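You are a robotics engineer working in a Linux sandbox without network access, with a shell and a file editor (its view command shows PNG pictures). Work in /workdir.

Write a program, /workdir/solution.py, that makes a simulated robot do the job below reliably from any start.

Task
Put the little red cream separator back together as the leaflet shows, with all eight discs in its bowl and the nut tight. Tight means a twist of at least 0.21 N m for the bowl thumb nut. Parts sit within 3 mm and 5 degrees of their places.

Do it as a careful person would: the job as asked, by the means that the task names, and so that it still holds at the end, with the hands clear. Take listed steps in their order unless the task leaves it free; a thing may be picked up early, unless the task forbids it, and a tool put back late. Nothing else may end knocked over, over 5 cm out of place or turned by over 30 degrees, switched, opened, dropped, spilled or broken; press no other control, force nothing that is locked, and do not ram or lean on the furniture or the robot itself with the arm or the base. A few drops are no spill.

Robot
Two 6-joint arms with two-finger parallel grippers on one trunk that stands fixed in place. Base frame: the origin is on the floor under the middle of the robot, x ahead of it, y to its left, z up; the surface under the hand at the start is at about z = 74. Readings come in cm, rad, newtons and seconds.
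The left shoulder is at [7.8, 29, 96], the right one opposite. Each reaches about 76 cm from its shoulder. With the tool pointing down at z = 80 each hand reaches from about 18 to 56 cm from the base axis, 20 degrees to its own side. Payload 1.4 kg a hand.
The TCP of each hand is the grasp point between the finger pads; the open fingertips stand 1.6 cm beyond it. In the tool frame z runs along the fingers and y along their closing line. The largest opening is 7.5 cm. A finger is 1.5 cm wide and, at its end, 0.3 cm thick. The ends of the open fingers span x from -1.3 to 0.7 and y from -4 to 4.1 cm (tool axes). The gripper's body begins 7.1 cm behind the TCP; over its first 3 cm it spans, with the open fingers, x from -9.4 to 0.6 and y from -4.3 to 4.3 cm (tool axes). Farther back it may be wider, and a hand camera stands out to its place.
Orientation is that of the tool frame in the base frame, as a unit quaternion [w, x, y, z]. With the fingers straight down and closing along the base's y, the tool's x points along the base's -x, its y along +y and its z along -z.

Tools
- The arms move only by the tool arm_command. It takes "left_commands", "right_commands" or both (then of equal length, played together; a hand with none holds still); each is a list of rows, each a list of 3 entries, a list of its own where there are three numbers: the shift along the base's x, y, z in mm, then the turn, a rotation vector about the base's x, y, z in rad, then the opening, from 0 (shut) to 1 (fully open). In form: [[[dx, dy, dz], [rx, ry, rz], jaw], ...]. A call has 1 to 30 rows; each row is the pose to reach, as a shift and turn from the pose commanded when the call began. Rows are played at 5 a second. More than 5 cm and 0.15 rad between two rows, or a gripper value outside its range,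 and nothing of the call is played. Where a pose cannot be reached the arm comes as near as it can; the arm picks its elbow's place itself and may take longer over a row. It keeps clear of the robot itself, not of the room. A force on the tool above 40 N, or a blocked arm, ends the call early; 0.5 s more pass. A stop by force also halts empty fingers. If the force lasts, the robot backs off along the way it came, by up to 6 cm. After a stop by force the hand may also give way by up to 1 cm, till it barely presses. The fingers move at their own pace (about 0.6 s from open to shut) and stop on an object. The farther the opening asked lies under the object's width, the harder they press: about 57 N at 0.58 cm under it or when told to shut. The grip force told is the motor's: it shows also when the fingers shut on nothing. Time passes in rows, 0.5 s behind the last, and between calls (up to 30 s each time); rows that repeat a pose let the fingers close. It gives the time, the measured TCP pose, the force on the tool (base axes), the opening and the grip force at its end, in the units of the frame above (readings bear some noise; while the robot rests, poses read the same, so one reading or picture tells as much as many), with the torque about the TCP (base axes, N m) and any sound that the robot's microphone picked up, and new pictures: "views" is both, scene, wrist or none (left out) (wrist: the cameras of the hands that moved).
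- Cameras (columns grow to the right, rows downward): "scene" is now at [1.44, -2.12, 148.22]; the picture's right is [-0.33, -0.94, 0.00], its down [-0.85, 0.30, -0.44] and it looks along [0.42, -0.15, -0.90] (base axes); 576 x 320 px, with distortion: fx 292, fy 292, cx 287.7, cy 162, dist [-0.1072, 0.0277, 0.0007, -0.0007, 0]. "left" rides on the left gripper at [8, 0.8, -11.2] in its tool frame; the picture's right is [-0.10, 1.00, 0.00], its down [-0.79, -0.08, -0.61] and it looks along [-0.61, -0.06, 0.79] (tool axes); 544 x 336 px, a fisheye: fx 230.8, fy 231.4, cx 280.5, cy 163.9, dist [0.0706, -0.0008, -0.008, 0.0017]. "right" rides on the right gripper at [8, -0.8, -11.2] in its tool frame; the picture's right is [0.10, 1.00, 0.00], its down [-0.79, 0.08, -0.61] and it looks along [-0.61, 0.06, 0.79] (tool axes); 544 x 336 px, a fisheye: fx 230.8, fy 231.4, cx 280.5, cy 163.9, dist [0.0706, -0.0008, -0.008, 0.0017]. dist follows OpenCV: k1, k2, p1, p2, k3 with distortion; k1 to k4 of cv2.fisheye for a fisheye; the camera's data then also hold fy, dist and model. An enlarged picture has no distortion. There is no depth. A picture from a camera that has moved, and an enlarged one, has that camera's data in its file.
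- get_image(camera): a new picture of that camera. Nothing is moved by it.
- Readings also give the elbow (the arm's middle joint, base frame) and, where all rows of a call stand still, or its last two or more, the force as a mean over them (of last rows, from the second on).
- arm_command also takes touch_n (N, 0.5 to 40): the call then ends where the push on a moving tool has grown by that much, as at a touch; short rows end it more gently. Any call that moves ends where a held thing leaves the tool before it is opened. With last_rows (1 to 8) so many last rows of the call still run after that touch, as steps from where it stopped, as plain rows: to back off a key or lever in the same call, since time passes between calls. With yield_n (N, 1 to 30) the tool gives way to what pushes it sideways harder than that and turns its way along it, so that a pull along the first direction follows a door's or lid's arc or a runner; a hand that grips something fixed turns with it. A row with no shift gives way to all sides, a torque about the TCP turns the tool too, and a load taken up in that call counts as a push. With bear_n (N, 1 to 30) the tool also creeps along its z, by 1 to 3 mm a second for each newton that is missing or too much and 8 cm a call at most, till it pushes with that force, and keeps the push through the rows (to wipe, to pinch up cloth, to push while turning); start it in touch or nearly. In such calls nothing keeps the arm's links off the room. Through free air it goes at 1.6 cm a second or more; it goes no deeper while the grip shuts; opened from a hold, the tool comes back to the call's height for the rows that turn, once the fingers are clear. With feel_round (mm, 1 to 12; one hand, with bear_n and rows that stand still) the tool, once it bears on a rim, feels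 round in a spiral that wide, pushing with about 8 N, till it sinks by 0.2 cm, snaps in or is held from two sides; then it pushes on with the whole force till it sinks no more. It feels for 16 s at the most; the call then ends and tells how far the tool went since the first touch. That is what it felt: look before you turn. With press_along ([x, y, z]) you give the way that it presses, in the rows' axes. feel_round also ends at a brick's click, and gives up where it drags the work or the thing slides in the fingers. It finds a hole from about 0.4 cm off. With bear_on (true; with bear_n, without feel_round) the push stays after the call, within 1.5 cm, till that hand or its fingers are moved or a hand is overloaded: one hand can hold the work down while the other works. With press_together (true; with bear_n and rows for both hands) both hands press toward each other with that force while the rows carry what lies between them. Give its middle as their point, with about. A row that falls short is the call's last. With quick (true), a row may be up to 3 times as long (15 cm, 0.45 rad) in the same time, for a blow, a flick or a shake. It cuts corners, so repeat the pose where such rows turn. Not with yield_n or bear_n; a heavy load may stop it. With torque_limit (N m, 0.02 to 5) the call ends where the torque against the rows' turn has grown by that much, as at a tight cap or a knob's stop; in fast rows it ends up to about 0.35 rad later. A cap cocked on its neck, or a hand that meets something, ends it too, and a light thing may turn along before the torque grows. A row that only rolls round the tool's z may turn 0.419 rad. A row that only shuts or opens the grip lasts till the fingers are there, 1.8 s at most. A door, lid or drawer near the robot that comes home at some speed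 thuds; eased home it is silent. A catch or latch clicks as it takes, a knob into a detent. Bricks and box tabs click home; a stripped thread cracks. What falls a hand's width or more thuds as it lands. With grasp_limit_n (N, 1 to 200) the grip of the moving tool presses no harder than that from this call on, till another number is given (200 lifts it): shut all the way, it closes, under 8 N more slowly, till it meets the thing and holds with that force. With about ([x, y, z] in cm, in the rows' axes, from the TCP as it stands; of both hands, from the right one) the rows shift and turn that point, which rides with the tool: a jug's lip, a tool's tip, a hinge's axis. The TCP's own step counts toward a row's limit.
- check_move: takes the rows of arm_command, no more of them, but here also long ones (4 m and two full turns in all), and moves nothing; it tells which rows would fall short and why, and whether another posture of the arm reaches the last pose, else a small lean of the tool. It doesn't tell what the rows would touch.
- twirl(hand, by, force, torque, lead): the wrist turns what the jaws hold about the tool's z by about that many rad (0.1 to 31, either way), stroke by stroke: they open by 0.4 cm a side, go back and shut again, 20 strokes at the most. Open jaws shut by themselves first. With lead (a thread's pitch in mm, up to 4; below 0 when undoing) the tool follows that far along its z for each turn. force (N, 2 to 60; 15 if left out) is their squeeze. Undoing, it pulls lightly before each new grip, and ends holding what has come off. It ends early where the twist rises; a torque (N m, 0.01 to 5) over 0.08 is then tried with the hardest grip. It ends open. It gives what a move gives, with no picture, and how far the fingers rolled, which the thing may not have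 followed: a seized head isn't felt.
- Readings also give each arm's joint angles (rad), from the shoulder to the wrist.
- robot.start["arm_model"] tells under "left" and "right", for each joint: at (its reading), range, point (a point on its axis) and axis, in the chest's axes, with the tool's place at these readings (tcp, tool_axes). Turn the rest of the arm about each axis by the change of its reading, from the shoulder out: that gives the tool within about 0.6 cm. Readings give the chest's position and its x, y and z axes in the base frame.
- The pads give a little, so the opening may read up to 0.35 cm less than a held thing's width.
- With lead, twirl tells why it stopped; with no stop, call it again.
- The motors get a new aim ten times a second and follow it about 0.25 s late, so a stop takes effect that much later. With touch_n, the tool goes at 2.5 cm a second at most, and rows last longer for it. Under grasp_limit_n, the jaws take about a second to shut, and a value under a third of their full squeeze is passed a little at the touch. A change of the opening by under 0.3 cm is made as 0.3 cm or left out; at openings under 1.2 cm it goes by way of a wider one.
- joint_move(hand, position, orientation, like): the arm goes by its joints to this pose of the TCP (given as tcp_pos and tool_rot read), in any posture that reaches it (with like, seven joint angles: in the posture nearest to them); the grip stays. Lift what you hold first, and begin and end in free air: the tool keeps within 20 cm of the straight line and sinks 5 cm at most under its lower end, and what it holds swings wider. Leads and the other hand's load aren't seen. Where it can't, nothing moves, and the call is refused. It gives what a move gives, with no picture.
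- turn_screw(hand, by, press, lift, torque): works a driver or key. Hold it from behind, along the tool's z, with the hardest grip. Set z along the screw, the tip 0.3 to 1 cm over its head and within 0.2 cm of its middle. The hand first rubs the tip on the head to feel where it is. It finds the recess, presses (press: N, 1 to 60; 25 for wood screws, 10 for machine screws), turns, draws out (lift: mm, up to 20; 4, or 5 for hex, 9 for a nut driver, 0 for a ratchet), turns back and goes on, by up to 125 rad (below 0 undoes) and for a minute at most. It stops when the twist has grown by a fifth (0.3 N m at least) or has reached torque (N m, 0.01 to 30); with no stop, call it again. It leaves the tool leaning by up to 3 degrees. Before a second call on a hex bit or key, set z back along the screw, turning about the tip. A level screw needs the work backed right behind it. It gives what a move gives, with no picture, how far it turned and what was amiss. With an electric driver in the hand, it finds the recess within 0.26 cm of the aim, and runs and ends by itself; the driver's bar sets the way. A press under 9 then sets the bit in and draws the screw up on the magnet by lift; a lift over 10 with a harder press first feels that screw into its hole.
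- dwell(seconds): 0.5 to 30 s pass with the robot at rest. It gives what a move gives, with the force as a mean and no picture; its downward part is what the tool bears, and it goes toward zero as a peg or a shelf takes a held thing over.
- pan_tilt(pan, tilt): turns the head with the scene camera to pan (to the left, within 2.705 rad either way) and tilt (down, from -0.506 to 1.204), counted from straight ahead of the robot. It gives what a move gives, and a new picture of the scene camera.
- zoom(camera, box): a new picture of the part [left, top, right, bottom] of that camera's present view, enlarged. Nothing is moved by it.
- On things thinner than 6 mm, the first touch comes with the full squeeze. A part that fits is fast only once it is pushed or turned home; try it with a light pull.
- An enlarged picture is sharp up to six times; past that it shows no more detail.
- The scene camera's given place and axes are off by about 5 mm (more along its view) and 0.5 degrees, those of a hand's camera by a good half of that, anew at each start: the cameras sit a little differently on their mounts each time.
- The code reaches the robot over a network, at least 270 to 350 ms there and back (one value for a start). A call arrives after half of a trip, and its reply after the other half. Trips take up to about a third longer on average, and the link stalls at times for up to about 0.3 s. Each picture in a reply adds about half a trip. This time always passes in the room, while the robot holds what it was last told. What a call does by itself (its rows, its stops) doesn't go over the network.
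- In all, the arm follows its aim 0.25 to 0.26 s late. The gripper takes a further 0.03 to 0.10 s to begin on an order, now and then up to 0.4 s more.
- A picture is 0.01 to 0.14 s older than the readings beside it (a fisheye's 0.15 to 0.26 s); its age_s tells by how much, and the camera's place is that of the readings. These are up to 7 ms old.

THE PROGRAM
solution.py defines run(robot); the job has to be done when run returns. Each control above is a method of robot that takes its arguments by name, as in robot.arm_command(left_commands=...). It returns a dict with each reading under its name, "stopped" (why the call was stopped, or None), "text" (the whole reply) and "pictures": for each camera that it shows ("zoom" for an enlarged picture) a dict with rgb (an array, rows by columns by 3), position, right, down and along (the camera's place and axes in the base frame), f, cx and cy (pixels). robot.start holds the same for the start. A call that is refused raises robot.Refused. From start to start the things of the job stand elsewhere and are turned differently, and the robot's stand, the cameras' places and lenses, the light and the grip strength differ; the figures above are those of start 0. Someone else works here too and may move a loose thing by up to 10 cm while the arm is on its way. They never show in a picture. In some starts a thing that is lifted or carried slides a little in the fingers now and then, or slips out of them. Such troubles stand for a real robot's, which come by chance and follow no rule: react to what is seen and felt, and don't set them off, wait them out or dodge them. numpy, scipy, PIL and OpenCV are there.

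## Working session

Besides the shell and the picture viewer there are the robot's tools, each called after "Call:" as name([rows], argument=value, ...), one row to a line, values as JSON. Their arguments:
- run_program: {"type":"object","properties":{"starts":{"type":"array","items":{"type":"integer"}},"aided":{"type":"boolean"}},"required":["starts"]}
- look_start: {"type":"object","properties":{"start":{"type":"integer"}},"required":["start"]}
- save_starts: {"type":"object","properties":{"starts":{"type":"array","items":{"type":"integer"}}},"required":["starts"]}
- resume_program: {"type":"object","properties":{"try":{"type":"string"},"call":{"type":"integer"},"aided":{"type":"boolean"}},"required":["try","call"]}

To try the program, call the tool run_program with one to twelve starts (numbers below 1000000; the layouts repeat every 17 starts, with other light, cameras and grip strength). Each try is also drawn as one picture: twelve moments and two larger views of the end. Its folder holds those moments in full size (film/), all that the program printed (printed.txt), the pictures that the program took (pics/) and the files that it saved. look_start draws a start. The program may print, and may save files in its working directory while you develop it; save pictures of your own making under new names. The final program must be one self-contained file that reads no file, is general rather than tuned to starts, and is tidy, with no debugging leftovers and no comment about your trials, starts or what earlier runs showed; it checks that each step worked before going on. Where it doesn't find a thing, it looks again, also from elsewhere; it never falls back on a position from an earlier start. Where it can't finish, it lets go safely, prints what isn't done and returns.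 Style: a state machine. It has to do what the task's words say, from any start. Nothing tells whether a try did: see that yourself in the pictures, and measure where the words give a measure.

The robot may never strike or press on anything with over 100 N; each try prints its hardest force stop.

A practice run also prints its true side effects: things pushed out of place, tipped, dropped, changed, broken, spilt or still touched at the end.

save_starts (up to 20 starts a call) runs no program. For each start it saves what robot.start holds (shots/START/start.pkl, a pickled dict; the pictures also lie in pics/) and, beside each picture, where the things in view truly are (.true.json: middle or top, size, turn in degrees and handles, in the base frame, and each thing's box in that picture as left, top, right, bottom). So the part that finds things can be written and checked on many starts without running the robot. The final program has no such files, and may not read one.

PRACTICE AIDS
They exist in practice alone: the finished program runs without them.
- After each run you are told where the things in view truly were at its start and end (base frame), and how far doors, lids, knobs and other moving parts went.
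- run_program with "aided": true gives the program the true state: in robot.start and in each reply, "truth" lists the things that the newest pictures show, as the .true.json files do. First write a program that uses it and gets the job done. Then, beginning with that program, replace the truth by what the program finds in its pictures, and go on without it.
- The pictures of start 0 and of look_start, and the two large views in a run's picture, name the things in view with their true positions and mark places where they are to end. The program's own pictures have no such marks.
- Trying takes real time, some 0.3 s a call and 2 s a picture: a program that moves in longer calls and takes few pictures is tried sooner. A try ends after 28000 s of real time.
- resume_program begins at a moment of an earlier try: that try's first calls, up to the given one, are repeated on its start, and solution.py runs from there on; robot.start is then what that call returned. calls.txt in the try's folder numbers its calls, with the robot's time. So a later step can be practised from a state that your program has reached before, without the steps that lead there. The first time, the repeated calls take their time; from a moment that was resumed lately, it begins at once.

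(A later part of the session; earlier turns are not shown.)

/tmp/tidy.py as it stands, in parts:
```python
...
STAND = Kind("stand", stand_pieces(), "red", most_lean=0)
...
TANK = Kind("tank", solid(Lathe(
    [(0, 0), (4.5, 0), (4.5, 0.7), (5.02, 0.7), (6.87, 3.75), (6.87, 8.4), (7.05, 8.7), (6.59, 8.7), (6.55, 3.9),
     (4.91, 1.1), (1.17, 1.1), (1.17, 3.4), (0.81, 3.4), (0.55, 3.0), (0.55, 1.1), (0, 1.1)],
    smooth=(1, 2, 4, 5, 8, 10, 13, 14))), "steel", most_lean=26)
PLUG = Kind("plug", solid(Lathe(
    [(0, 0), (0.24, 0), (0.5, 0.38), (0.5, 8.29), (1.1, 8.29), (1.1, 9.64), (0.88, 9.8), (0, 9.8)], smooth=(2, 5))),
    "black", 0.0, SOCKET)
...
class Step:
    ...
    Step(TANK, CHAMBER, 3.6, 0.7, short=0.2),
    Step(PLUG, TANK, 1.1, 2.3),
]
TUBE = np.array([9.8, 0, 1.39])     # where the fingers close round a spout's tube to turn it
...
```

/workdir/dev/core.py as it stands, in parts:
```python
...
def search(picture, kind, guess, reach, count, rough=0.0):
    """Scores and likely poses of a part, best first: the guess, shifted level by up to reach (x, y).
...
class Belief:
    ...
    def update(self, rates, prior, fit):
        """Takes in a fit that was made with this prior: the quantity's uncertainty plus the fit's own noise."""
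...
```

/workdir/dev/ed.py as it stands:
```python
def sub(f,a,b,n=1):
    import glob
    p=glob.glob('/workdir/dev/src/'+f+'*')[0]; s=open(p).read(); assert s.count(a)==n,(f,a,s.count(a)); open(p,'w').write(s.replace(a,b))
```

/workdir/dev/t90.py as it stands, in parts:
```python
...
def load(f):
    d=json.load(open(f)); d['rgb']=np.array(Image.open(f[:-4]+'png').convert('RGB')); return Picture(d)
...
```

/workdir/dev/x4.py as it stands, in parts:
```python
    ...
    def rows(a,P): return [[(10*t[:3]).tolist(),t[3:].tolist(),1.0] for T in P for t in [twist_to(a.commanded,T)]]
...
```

View /workdir/dev/out/a.png

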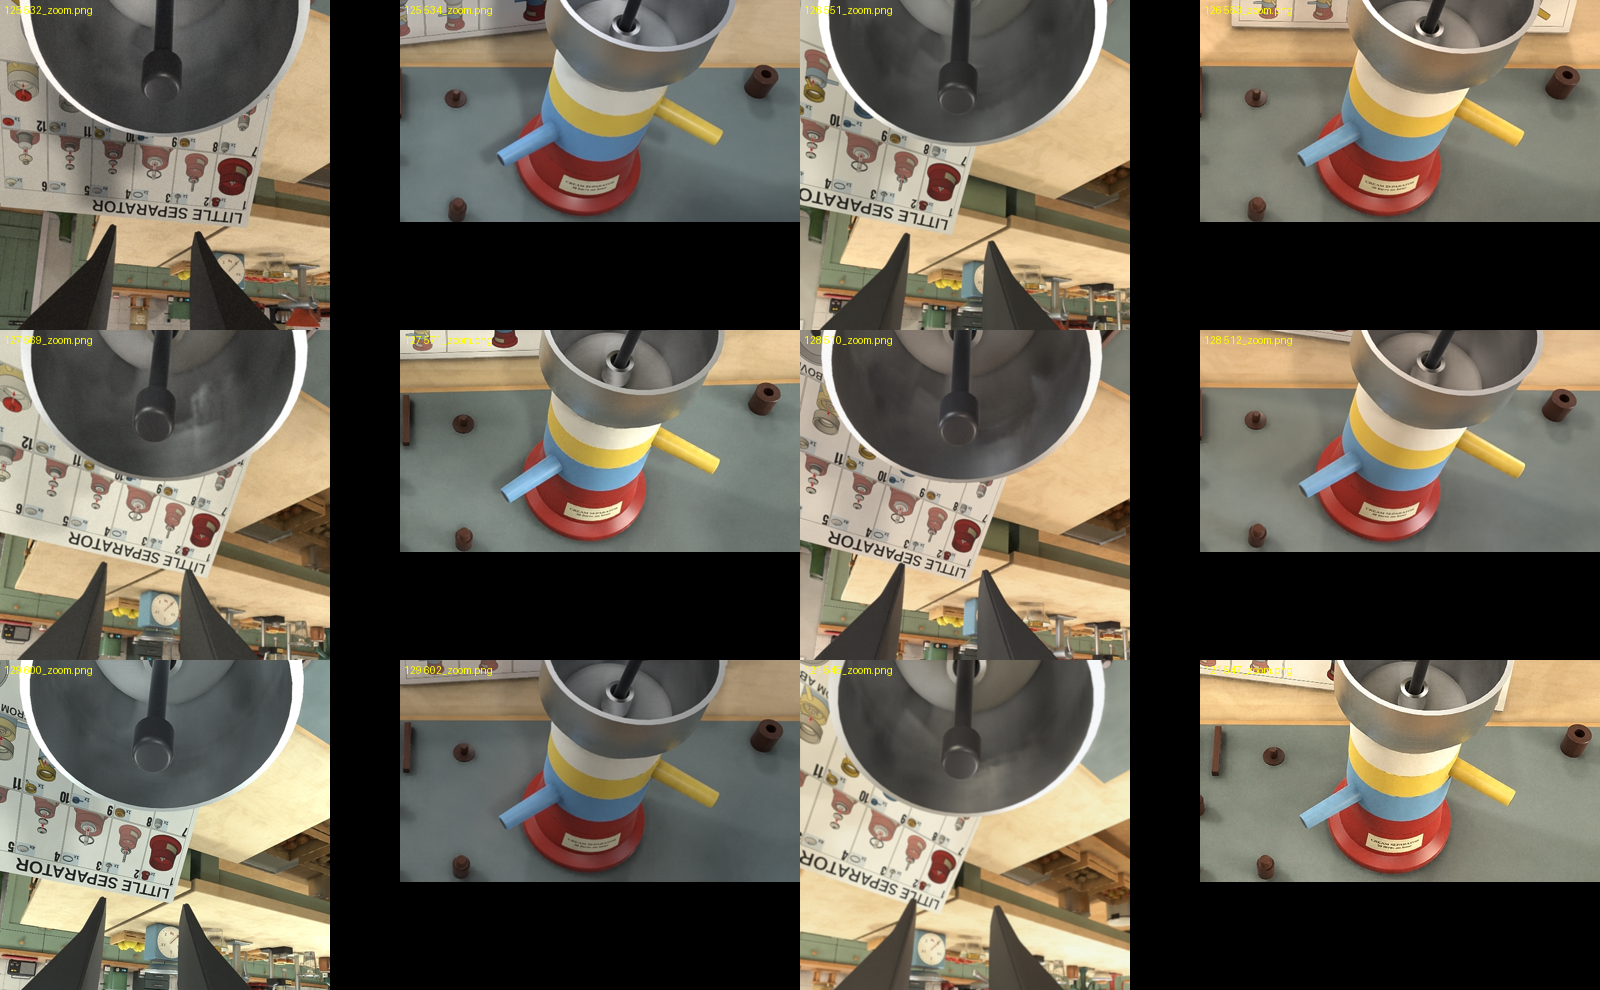

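```bash
cd /workdir; cat dev/dbg.py; cat dev/t77.py | head -30; sed -n 255,263p dev/src/g_job.py; sed -n 471,562p dev/src/g_job.py; cat shots/0/pics/000_scene.true.json 2>/dev/null | head -c 700
```

```text
# ---- dev harness
import pickle, time, zlib, base64, traceback, io
np.set_printoptions(precision=2,suppress=True,linewidth=200)
class Counter:
    def __init__(s,robot,n=0): s._r=robot; s.n=n; s.start=robot.start; s.Refused=robot.Refused; s.clock=0
    def __getattr__(s,name):
        f=getattr(s._r,name)
        def g(**k):
            r=f(**k); REC.append((s.n+1,name,k,{a:b for a,b in r.items() if a!='pictures'})); s.n+=1; s.clock=r.get('clock',s.clock); s.truth=r.get('truth')
            if 'sound' in r.get('text','').lower() or 'heard' in r.get('text','').lower(): LOG.append(f"   [{s.n}] SOUND "+' | '.join(l for l in r['text'].split('\n') if 'sound' in l.lower() or 'heard' in l.lower())[:200])
            if r.get('stopped') and 'by as much as was asked' not in r['stopped']: LOG.append(f"   [{s.n}] STOP "+str(r['stopped'])[:200])
            return r
        return g
LOG=[]; REC=[]
def fmt(x):
    if isinstance(x,Fit): return 'fit(%.2f/%d %s %s)'%(x.support,x.count,x.twist[:3].round(2),(x.twist[3:]/DEG).round(1))
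    if isinstance(x,np.ndarray) and x.shape==(6,): return '%s %s'%(x[:3].round(2),(x[3:]/DEG).round(1))
    if isinstance(x,(list,tuple)): return ' '.join(fmt(y) for y in x)
    if isinstance(x,float): return '%.2f'%x
    return str(x)
TRUE_NAME={'thumb nut':'nut','float':'float','tank':'tank','plug':'plug'}
def truth_text(job,truth,what):
    if not truth or job.part is None: return ''
    if isinstance(truth,dict): truth=sum([v if isinstance(v,list) else [v] for v in truth.values()],[])
    if job.part.kind is NUT and not job.load and job.turned is not None: return ' '+' '.join('%s%s t%s y%s'%(t['name'][5:],np.array(t['centre']),t.get('tilt'),t.get('yaw')) for t in truth if isinstance(t,dict) and t.get('name') in('bowl base','bowl hood'))
    body=job.held if job.load else job.part; name=job.part.kind.name
    if what in('inspect','around','near','elsewhere','closely'):
        near=job.lost_at if job.lost_at is not None else body.middle
        return ' TRUE '+' '.join('%s t%s'%(t['centre'],t.get('tilt')) for t in truth if isinstance(t,dict) and TRUE_NAME.get(name,name) in t.get('name','') and 'centre' in t and not any(np.linalg.norm(q.middle-t['centre'])<1.6 and q.sure and q.lean<.1 and q is not job.world.parts[-1] for q in job.world.parts))
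    c=[t for t in truth if isinstance(t,dict) and TRUE_NAME.get(name,name) in t.get('name','') and 'centre' in t and (name!='float' or 'chamber' not in t['name'])]
    if not c: return ''
    t=min(c,key=lambda t:np.linalg.norm(np.array(t['centre'])-body.middle))
    return ' T%s t%s y%s'%((np.array(t['centre'])-body.middle).round(2),t.get('tilt'),t.get('yaw'))+(' z%s'%t.get('foot_top_z') if what=='verify' else '')
def note(job,*what):
    n=job.robot.n; items=[]; tail=''
    for x in what:
        if isinstance(x,Picture):
            a=x.source if isinstance(x.source,Arm) else None
            d=dict(rgb=x.rgb,T=x.T.copy(),f=x.focal,c=x.centre,lens=x.lens,k=x.k,what=what[0],parts=[(p.kind.name,p.T.copy(),p.holder is not None) for p in job.world.parts],held=(job.part.kind.name,job.held.T) if job.load else None,tool=a.tool if a else None,width=a.width if a else None)
            d['rgb']=cv2.imencode('.png',x.rgb)[1].tobytes(); d['truth']=job.robot.__dict__.get('truth')
            pickle.dump(d,open(f'p{n:04d}.pkl','wb')); tail=truth_text(job,d['truth'],what[0])
        else: items.append(fmt(x))
    a=job.arm
    if a is not None and what[0] in('descend','closed','lifted','inserted','twist'): items.append('F%s g%.0f'%(np.array(a.reply[a.side+'_force']).round(0),a.reply.get(a.side+'_grip_force',0))+(' L'+fmt(a.lead) if what[0]=='lifted' and job.part.kind is TANK else ''))
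    LOG.append(f"  [{n} {job.robot.clock:.0f}s] "+' '.join(items)+tail)
Job.note=note
def statics():
    S={'k'+k.name:k for k in KINDS}; S.update({'p'+k.name:k.pieces for k in KINDS}); S.update({'s%d'%i:s for i,s in enumerate(STEPS)}); S.update(LEAFLET=LEAFLET,PEG=PEG,BARS=BARS,SOCKET=SOCKET,ringshape=RING.shape)
    S.update({'c'+n:v for n,v in globals().items() if isinstance(v,type) and n in('Job','World','Belief','Head','Arm','Part','Body','Plan','Kinematics','Calibration','Picture','Grip','Step')}); return S
def freeze(job):
    S={id(v):k for k,v in statics().items()}; S[id(job.robot)]='robot'
    class P(pickle.Pickler):
        def persistent_id(s,o):
            if isinstance(o,Picture): return 'view' if o is job.world.head.view else 'none'
            if isinstance(o,np.ndarray) and o.dtype==np.uint8 and o.ndim==3: return 'img%d,%d'%o.shape[:2]
            return S.get(id(o))
    b=io.BytesIO(); v=job.world.head.view; pickle.dump(None if v is None else dict(position=v.T[:3,3],right=v.T[:3,0],down=v.T[:3,1],along=v.T[:3,2],f=v.focal[0],fy=v.focal[1],cx=v.centre[0],cy=v.centre[1],model=v.lens,dist=v.k),b); P(b).dump(job); return zlib.compress(b.getvalue())
def thaw(blob,robot):
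    b=io.BytesIO(zlib.decompress(blob)); v=pickle.load(b); S=statics(); S['robot']=robot; S['none']=None
    if v: S['view']=Picture({**v,'rgb':np.zeros((320,576,3),np.uint8)})
    class U(pickle.Unpickler):
        def persistent_load(s,k): return np.zeros((*map(int,k[3:].split(',')),3),np.uint8) if k.startswith('img') else S[k]
    job=U(b).load()
    if v: S['view'].source=job.world.head
    return job
_route=route
def route(world,arm,goal,load=None):
    legs=_route(world,arm,goal,load); tips=np.vstack([finger_points(arm.width)]+([load.points()] if load else [])); j=arm.trajectory(legs) if DEEP else None
    if DEEP:
        T=arm.calibration.true_poses(j,0.0); g=np.minimum(hand_clearance(world,arm,T,arm.width),clearance(world,apply_all(T,tips)))
        if g.min()<min(g[0],g[-1],1.5)-.4: LOG.append('   ROUTE gap %.1f (ends %.1f %.1f)'%(g.min(),g[0],g[-1]))
    return legs
CAP=15500; RESUME=None; STOP_AT=None; HOOK=None; DEEP=True
def last_look(job):
    if not job.robot.start.get('truth'): return
    for tilt in (.38,.5,.7):
        p=job.world.stand.position; r=job.robot.pan_tilt(pan=float(np.arctan2(p[1],p[0])),tilt=tilt); t=r.get('truth') or []
        if isinstance(t,dict): t=sum([v if isinstance(v,list) else [v] for v in t.values()],[])
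        LOG.append('END '+'; '.join('%s %s t%s y%s'%(x['name'],x['centre'],x.get('tilt'),x.get('yaw')) for x in t if isinstance(x,dict) and 'centre' in x and ('disc' not in x['name'] or level_distance(np.array(x['centre']),p)>1)))
def run(robot):
    if RESUME:
        n,name,blob=RESUME; robot=Counter(robot,n); job=thaw(base64.b64decode(blob),robot); state=getattr(job,name)
    else:
        robot=Counter(robot); job=Job(robot); state=job.survey
    t0=time.time(); end='done'
    try:
        if HOOK: state=HOOK(job,state)
        while state:
            name=state.__name__; k=len(STEPS)-len(job.steps)
            if name in('choose','insert','tighten','release','verify','grasp','align','aim','brace','reach_nut','screw','recover','back_off','look_around','inspect','hand_over','check_spouts','turn_spout'): open(f's{robot.n:04d}_{k}-{name}.bin','wb').write(freeze(job))
            if time.time()-t0>CAP: end='TIMECAP'; break
            if name=='choose' and STOP_AT is not None and k>=STOP_AT: end='stopped'; break
            if name=='approach' and job.plan: LOG.append(f"== step {k} {job.step.kind.name} {job.arm.side} cost {job.plan.cost:.1f}{' GIVE' if job.plan.target is None else '' if job.plan.to_seat else ' RELAY'} tilt {angle_between(job.plan.hold[:3,2],-UP)/DEG:.0f} at {job.part.position} lean {job.part.lean/DEG:.0f}")
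            elif name not in('choose','grasp','lift','carry','align','aim','insert','release','verify','next_step'): LOG.append('-> '+name)
            try: state=state()
            except Slipped: state=job.recover
            except (Blocked,robot.Refused) as e:
                state=job.back_off if job.steps else None
                LOG.append('   BLOCKED '+repr(e)[:200]+' '+traceback.format_exc().split(', in ')[-1].split()[0]+(' lead '+fmt(twist_to(job.arm.read,job.arm.commanded))+' | '.join(l for l in job.arm.reply['text'].split('\n') if 'reach' in l)[:200] if job.arm else ''))
            except Failure as f: end='FAILURE '+str(f); LOG.append(end); state=job.give_up(f)
            open('log.txt','w').write('\n'.join(LOG)+'\n')
        last_look(job)
    except Exception: end='CRASH '+traceback.format_exc()[-700:]
    pickle.dump((({a:b for a,b in robot.start.items() if a!='pictures'}),REC),open('rec.pkl','wb'))
    LOG.append(end); open('log.txt','w').write('\n'.join(LOG)+'\n')
    print(end,'| step',len(STEPS)-len(job.steps),'setbacks',sum('setback' in l for l in LOG),'real %.0f s'%(time.time()-t0))
import re,glob,pickle,numpy as np
np.set_printoptions(precision=2,suppress=True,linewidth=200)
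for run in sorted(glob.glob('/workdir/runs/038_start*')):
    st,R=pickle.load(open(run+'/rec.pkl','rb'))
    last={}; out=[]
    for n,name,k,r in R:
        t=r.get('truth') or []
        if isinstance(t,dict): t=sum([v if isinstance(v,list) else [v] for v in t.values()],[])
        for x in t:
            if isinstance(x,dict) and 'centre' in x: last[x['name']]=x
    S=np.array(last['separator stand']['centre'])
    for nm in ('skim milk spout','cream spout','float chamber','float','milk tank','tank stopper'):
        if nm in last:
            x=last[nm]; c=np.array(x['centre'])[:2]
            if 'spout' in nm: c=c-3.03*np.array([np.cos(np.radians(x['yaw'])),np.sin(np.radians(x['yaw']))])
            out.append('%s %s%s'%(nm[:9],(c-S[:2]).round(2),' y%s'%x['yaw'] if 'spout' in nm else ''))
    print(run[-7:],S[:2],last['separator stand']['yaw'],' '.join(out))
        taker.set_opening(0, 2, grasp_limit_n=plan.grip.force)
        self.note("closed", taker.width)
        return load_of(part, plan) if self.grips(plan) else None

    def lower(self, height, speed):
        """Lowers the held part to a height over its seat; the soft arm limits the push.  Returns the height reached."""
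        self.arm.move([(self.tool_over_seat(height), True, speed)], free=False)
        self.note("descend", height, twist_to(self.tool_over_seat(0), self.arm.tool))
        return (self.held.position - self.seat()[:3, 3])[2]

    def approach(self):
        """Brings the open hand over the part and measures where that is."""
        world, arm, part = self.world, self.arm, self.part
        self.travel(arm, raised(part.T @ self.plan.hold, pick_rise(part)), opening=self.grip.opening)
        picture = arm.look(part.points())
        fit = world.observe(picture, part, tries=3)
        if fit.support < part.good_fit:
            world.belief.loosen(part, world.resting_spread(part, True))
            fit = world.observe(picture, part, tries=5)
        self.note("approach", picture, fit)
        if fit.support < part.good_fit:
            self.setback("is not where it was")
            self.failed_plans.append(self.plan)
            return self.verify if world.on_tower(part) else self.look_around
        return self.grasp

    def grasp(self):
        world, arm, part, grip = self.world, self.arm, self.part, self.grip
        goal = self.grip_pose()
        high, low = [pose((part.axis if grip.wall else UP) * height) @ part.T @ self.plan.hold
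                     for height in (pick_rise(part) - 0.5, over_grip(part, grip) + grip.depth + 0.4)]
        if arm.move([(high, True, BRISK), (low, True, BRISK)]):
            raise Blocked
        arm.settle(low, (0.2, 0.6))
        arm.move([(goal, True, 0.8)], free=False)
        self.note("descend", twist_to(goal, arm.tool))
        if arm.tool[2, 3] - goal[2, 3] < 0.7:
            arm.settle(goal, (0.12, 0.2), 2)
            if grip.press:
                arm.move([(raised(goal, -grip.press), True, SLOW)], free=False)
            self.note("at grip", twist_to(goal, arm.tool))
            arm.set_opening(0, 2, grasp_limit_n=grip.force)
            self.note("closed", arm.width)
            if self.grips():
                return self.lift
            self.grip_higher += 0.15 if arm.width > grip.width else -0.1
        self.let_go(arm, grip.opening, pick_rise(part))
        self.setback("can't be gripped")
        self.failed_plans.append(self.plan)
        world.belief.loosen(part, world.resting_spread(part, True))
        part.doubt()
        return self.verify if world.on_tower(part) else self.choose

    def lift(self):
        world, arm, part = self.world, self.arm, self.part
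        world.take_out(part)
        self.load = load_of(part, self.plan)
        nearly_seated = np.all(sizes(self.off_seat()) < (0.7, self.step.mouth + 0.3, 10 * DEG))
        aside = way_out(world, arm, part)
        legs = [(pose(aside + 0.2 * UP) @ arm.tool, True, SLOW)] if aside.any() else []
        arm.move(legs + [(pose(aside + UP * (0.8 if nearly_seated else pick_rise(part))) @ arm.tool, True, 1.0)])
        self.note("lifted", arm.width)
        if not self.grips():
            raise Slipped
        return self.aim if nearly_seated else self.carry

    def hand_over(self):
        """The hand holds a fallen part out, and the other hand takes it the right way up."""
        world, giver, kind, opening = self.world, self.arm, self.part.kind, self.grip.opening
        seen = self.measure_load(giver.look(self.held.points()))
        exchange = seen and best_exchange(world, giver, self.load, kind, *self.delivery(GRIPS[kind]))
        if not exchange:
            self.setback("can't be turned over")
            return self.put_back
        offer, plan = exchange
        self.note("offer", offer[:3, 3], offer[:3, 2], plan.cost, angle_between(plan.hold[:3, 2], -UP) / DEG)
        self.travel(giver, offer)
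        world.bracing, load = {giver: (giver.tool, giver.width)}, None
        with contextlib.suppress(Blocked, Slipped, self.robot.Refused):
            load = self.receive(plan)
        if load:
            self.arm, self.plan, self.load = plan.arm, plan, load
        leaver, world.bracing = world.other_arm(self.arm), {self.arm: (self.arm.tool, self.arm.width)}
        try:
            leaver.set_opening(max(opening, plan.grip.opening), 2)
            leaver.move([(backed(leaver.tool, STAND_OFF), True, 1.0)])
            self.park(leaver)
        finally:
            world.bracing = {}
        if not load:
            self.setback("can't be passed from hand to hand")
        return self.carry if load and plan.cost < np.inf else self.put_back

    def carry(self):
        if self.plan.target is None:
            return self.hand_over
        if not self.plan.to_seat:
            self.part.T = self.plan.target
            return self.put_back
        self.travel(self.arm, self.seat_for(self.plan.target, self.clear_height()) @ inverse(self.load.T))
        return self.align
{"time_s": 0.0, "things": [{"name": "separator stand", "centre": [41.0, -10.0, 79.4], "size": [13.6, 13.6, 9.0], "yaw": -90.0, "tilt": 0, "foot_top_z": [74.9, 83.9], "box": [243, 138, 286, 172]}, {"name": "bowl base", "centre": [49.5, 3.0, 80.0], "size": [6.2, 6.2, 9.8], "yaw": -90.0, "tilt": 0, "foot_top_z": [75.1, 84.8], "box": [203, 119, 225, 146]}, {"name": "bowl ring", "centre": [50.0, 11.5, 76.1], "size": [5.9, 5.9, 0.4], "yaw": -90.0, "tilt": 0, "foot_top_z": [75.9, 76.3], "box": [175, 136, 197, 155]}, {"name": "cone disc", "centre": [27.0, 3.5, 76.7], "size": [4.9, 4.9, 1.2], "yaw": -90.0, "tilt": 0, "foot_top_z": [76.1, 77.3], "box": [223, 201, 243, 220]}, {"name": "cone disc", "cen
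```

```bash
cd /workdir/dev; cat > t91.py <<'E'
import re,glob,pickle,sys,numpy as np
np.set_printoptions(precision=2,suppress=True,linewidth=200)
for run in sorted(sum([glob.glob(f'/workdir/runs/{a}_start*') for a in sys.argv[1:]],[])):
    try: st,R=pickle.load(open(run+'/rec.pkl','rb'))
    except Exception: continue
    last={}; prev=None; rows=[]
    for n,name,k,r in R:
        t=r.get('truth') or []
        if isinstance(t,dict): t=sum([v if isinstance(v,list) else [v] for v in t.values()],[])
        now={x['name']:x for x in t if isinstance(x,dict) and 'centre' in x}; last.update(now)
        if 'tank stopper' in now and 'milk tank' in last:
            p=now['tank stopper']; T=np.array(last['milk tank']['centre']); d=np.array(p['centre'])-T
            if np.hypot(*d[:2])<1 and d[2]<6 and T[2]>95:
                s='%s t%s'%(d.round(1),p['tilt'])+' tank%s'%((T-last['separator stand']['centre'])[:2].round(1))
                if s!=prev: rows.append(f'[{n}] {s}')
                prev=s
    if rows: print(run[-12:],' | '.join(rows[-4:]))
E
python3 t91.py 027 029 030 031 033 038 039
```

```text
/029_start35 [609] [0.1 0.  1.7] t2 tank[0.3 0.1]
/029_start36 [555] [-0.4 -0.2  5. ] t1 tank[0.1 0.3] | [556] [-0.3 -0.1  3.3] t1 tank[0.1 0.3] | [557] [-0.1  0.   1.7] t2 tank[0.  0.3] | [558] [0.  0.  1.7] t0 tank[0.  0.3]
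/029_start42 [485] [-0.3 -0.2  5. ] t1 tank[0.1 0.2] | [486] [-0.1 -0.1  3.1] t1 tank[0.1 0.2] | [487] [-0.2 -0.1  1.7] t2 tank[0.1 0.2] | [488] [0.  0.  1.7] t0 tank[0.1 0.2]
```

```bash
cd /workdir/dev; ls ../runs/038_start103 | grep -v "^[ps][0-9]"; python3 - <<'E'
import pickle,glob,numpy as np
for run in sorted(glob.glob('/workdir/runs/03[89]_start*')):
    st,R=pickle.load(open(run+'/rec.pkl','rb')); out=[]; prev=None
    for n,name,k,r in R:
        t=r.get('truth') or []
        if isinstance(t,dict): t=sum([v if isinstance(v,list) else [v] for v in t.values()],[])
        s=[(x['name'][-7:],x['centre'],x['tilt']) for x in t if isinstance(x,dict) and x.get('name') in('tank stopper','milk tank') and x['centre'][2]>98 and x['centre'][2]<103]
        if s and s!=prev: out.append((n,len(t),s)); prev=s
    print(run[-12:],out[-3:])
E
```

```text
calls.txt
film
film.png
log.txt
pics
printed.txt
rec.pkl
solution.py
038_start103 []
038_start105 []
038_start109 []
038_start115 []
039_start103 []
039_start105 []
039_start109 []
039_start118 []
```

```bash
cd /workdir; for d in runs/040_*; do s=${d##*start}; echo "$s L$((s%17)) $(stat -c '%y' $d/calls.txt | cut -c12-19) $(stat -c '%y' $d/film.png | cut -c12-19)"; done; cd dev; cat > t92.py <<'E'
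import re,glob,pickle,sys,numpy as np
np.set_printoptions(precision=2,suppress=True,linewidth=200)
for run in sorted(glob.glob('/workdir/runs/03[89]_start*')):
    st,R=pickle.load(open(run+'/rec.pkl','rb')); last={}; rows=[]; prev=None
    steps=[(int(re.search(r'\[(\d+) ',l2).group(1)),l.split()[3][:5]+l.split()[4][:3]) for l,l2 in zip(*(lambda L:(L,L[1:]))(open(run+'/log.txt').read().split('\n'))) if l.startswith('== step') and re.search(r'\[(\d+) ',l2)]
    for n,name,k,r in R:
        t=r.get('truth') or []
        if isinstance(t,dict): t=sum([v if isinstance(v,list) else [v] for v in t.values()],[])
        last.update({x['name']:x for x in t if isinstance(x,dict) and 'centre' in x})
        if 'float chamber' not in last or 'separator stand' not in last: continue
        c=np.array(last['float chamber']['centre']); d=c-last['separator stand']['centre']
        if np.hypot(*d[:2])<1:
            s='(%.1f %.1f %.1f)'%(d[0],d[1],c[2]-93.3)
            if s!=prev: rows.append(f'{n}{s}')
            prev=s
    print(run[-12:],' '.join(rows[-8:]),'|',[(a,b) for a,b in steps[2:]])
E
python3 t92.py
```

```text
119 L0 00:00:00 00:00:00
120 L1 00:00:00 00:00:00
121 L2 00:00:00 00:00:00
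122 L3 00:00:00 00:00:00
123 L4 00:00:00 00:00:00
124 L5 00:00:00 00:00:00
125 L6 00:00:00 00:00:00
126 L7 00:00:00 00:00:00
127 L8 00:00:00 00:00:00
128 L9 00:00:00 00:00:00
129 L10 00:00:00 00:00:00
130 L11 00:00:00 00:00:00
038_start103 62(-0.2 0.1 1.6) 63(-0.1 0.1 0.1) 64(-0.1 0.1 0.0) 82(0.0 0.2 0.0) 114(0.2 0.3 0.0) 115(-0.1 0.1 0.0) 118(-0.1 0.0 0.0) 124(-0.1 0.2 0.0) | [(50, 'floatcha'), (69, 'floatrig'), (87, 'tankrig'), (110, 'tankrig'), (129, 'plugrig')]
038_start105 76(0.0 -0.6 2.6) 78(0.0 0.1 1.7) 80(-0.2 0.2 1.3) 81(-0.1 0.0 1.6) 82(-0.4 -0.1 1.3) 83(-0.1 0.0 0.1) 84(-0.1 0.0 0.0) | [(54, 'creamspo'), (71, 'floatcha'), (88, 'floatrig'), (104, 'tankrig'), (122, 'plugrig')]
038_start109 60(0.0 -0.1 2.2) 61(0.0 -0.1 2.1) 62(-0.1 0.0 1.5) 65(-0.2 0.0 1.6) 66(0.0 -0.1 1.7) 67(-0.2 -0.1 0.1) 68(-0.1 -0.1 0.0) 87(-0.1 -0.2 0.0) | [(55, 'floatcha'), (73, 'floatrig'), (91, 'tankrig'), (108, 'plugrig')]
038_start115 79(0.3 -0.5 2.3) 81(0.0 -0.1 1.7) 83(0.1 0.0 0.1) 84(0.1 0.0 0.0) 119(0.0 0.1 0.0) | [(38, 'creamspo'), (60, 'creamspo'), (74, 'floatcha'), (89, 'floatrig'), (107, 'tankrig'), (125, 'plugrig')]
039_start103 60(-0.1 0.1 1.3) 61(-0.2 0.1 1.3) 62(-0.1 0.2 0.1) 63(-0.1 0.2 0.0) 104(0.0 0.4 0.1) 105(0.0 0.4 0.0) 110(-0.1 0.4 0.0) 154(-0.2 0.2 0.0) | [(50, 'floatcha'), (67, 'floatrig'), (90, 'tankrig'), (117, 'tankrig'), (123, 'plugrig')]
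039_start105 72(-0.1 0.0 1.5) 73(-0.1 0.1 1.5) 74(0.0 0.2 0.1) 75(0.0 0.2 0.0) 141(0.2 0.2 0.0) 161(0.3 0.1 0.0) 169(0.3 0.0 0.0) 178(0.3 0.1 0.0) | [(47, 'creamspo'), (65, 'floatcha'), (79, 'floatrig'), (95, 'tankrig'), (113, 'plugrig')]
039_start109 64(0.1 -0.4 2.2) 66(-0.1 -0.1 1.7) 68(0.0 0.0 0.1) 69(0.0 0.0 0.0) 104(0.0 0.1 0.0) 147(0.1 0.1 0.0) | [(57, 'floatcha'), (73, 'floatrig'), (91, 'tankrig'), (110, 'plugrig')]
039_start118 60(0.2 -0.4 1.9) 62(-0.1 0.0 1.8) 64(-0.1 0.0 0.1) 65(0.1 0.0 0.0) 85(0.0 0.1 0.0) 133(-0.1 0.2 0.0) 141(-0.1 0.1 0.0) | [(37, 'creamspo'), (55, 'floatcha'), (70, 'floatrig'), (89, 'tankrig'), (109, 'plugrig')]
```

```bash
cd /workdir; python3 - <<'E'
exec(open('/workdir/dev/ed.py').read())
sub('c','''    Step(PLUG, TANK, 1.1, 2.3),
''','''    Step(PLUG, TANK, 1.1, 2.3, short=-0.25),        # the tank's outline makes it seem a little nearer than it is
''')
E
cp -r dev/src dev/src_v15; python3 dev/tidy.py; diff solution.py dev/solution_tidy_v14.py; python3 -c "import solution; print('ok')"; cp solution.py dev/solution_tidy_v15.py
```

```text
unused in outline {'eye'}
unused in hides {'eye'}
attrs only stored set() | lines 2739
813c813
<     Step(PLUG, TANK, 1.1, 2.3, short=-0.25),        # the tank's outline makes it seem a little nearer than it is
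---
>     Step(PLUG, TANK, 1.1, 2.3),
ok
```

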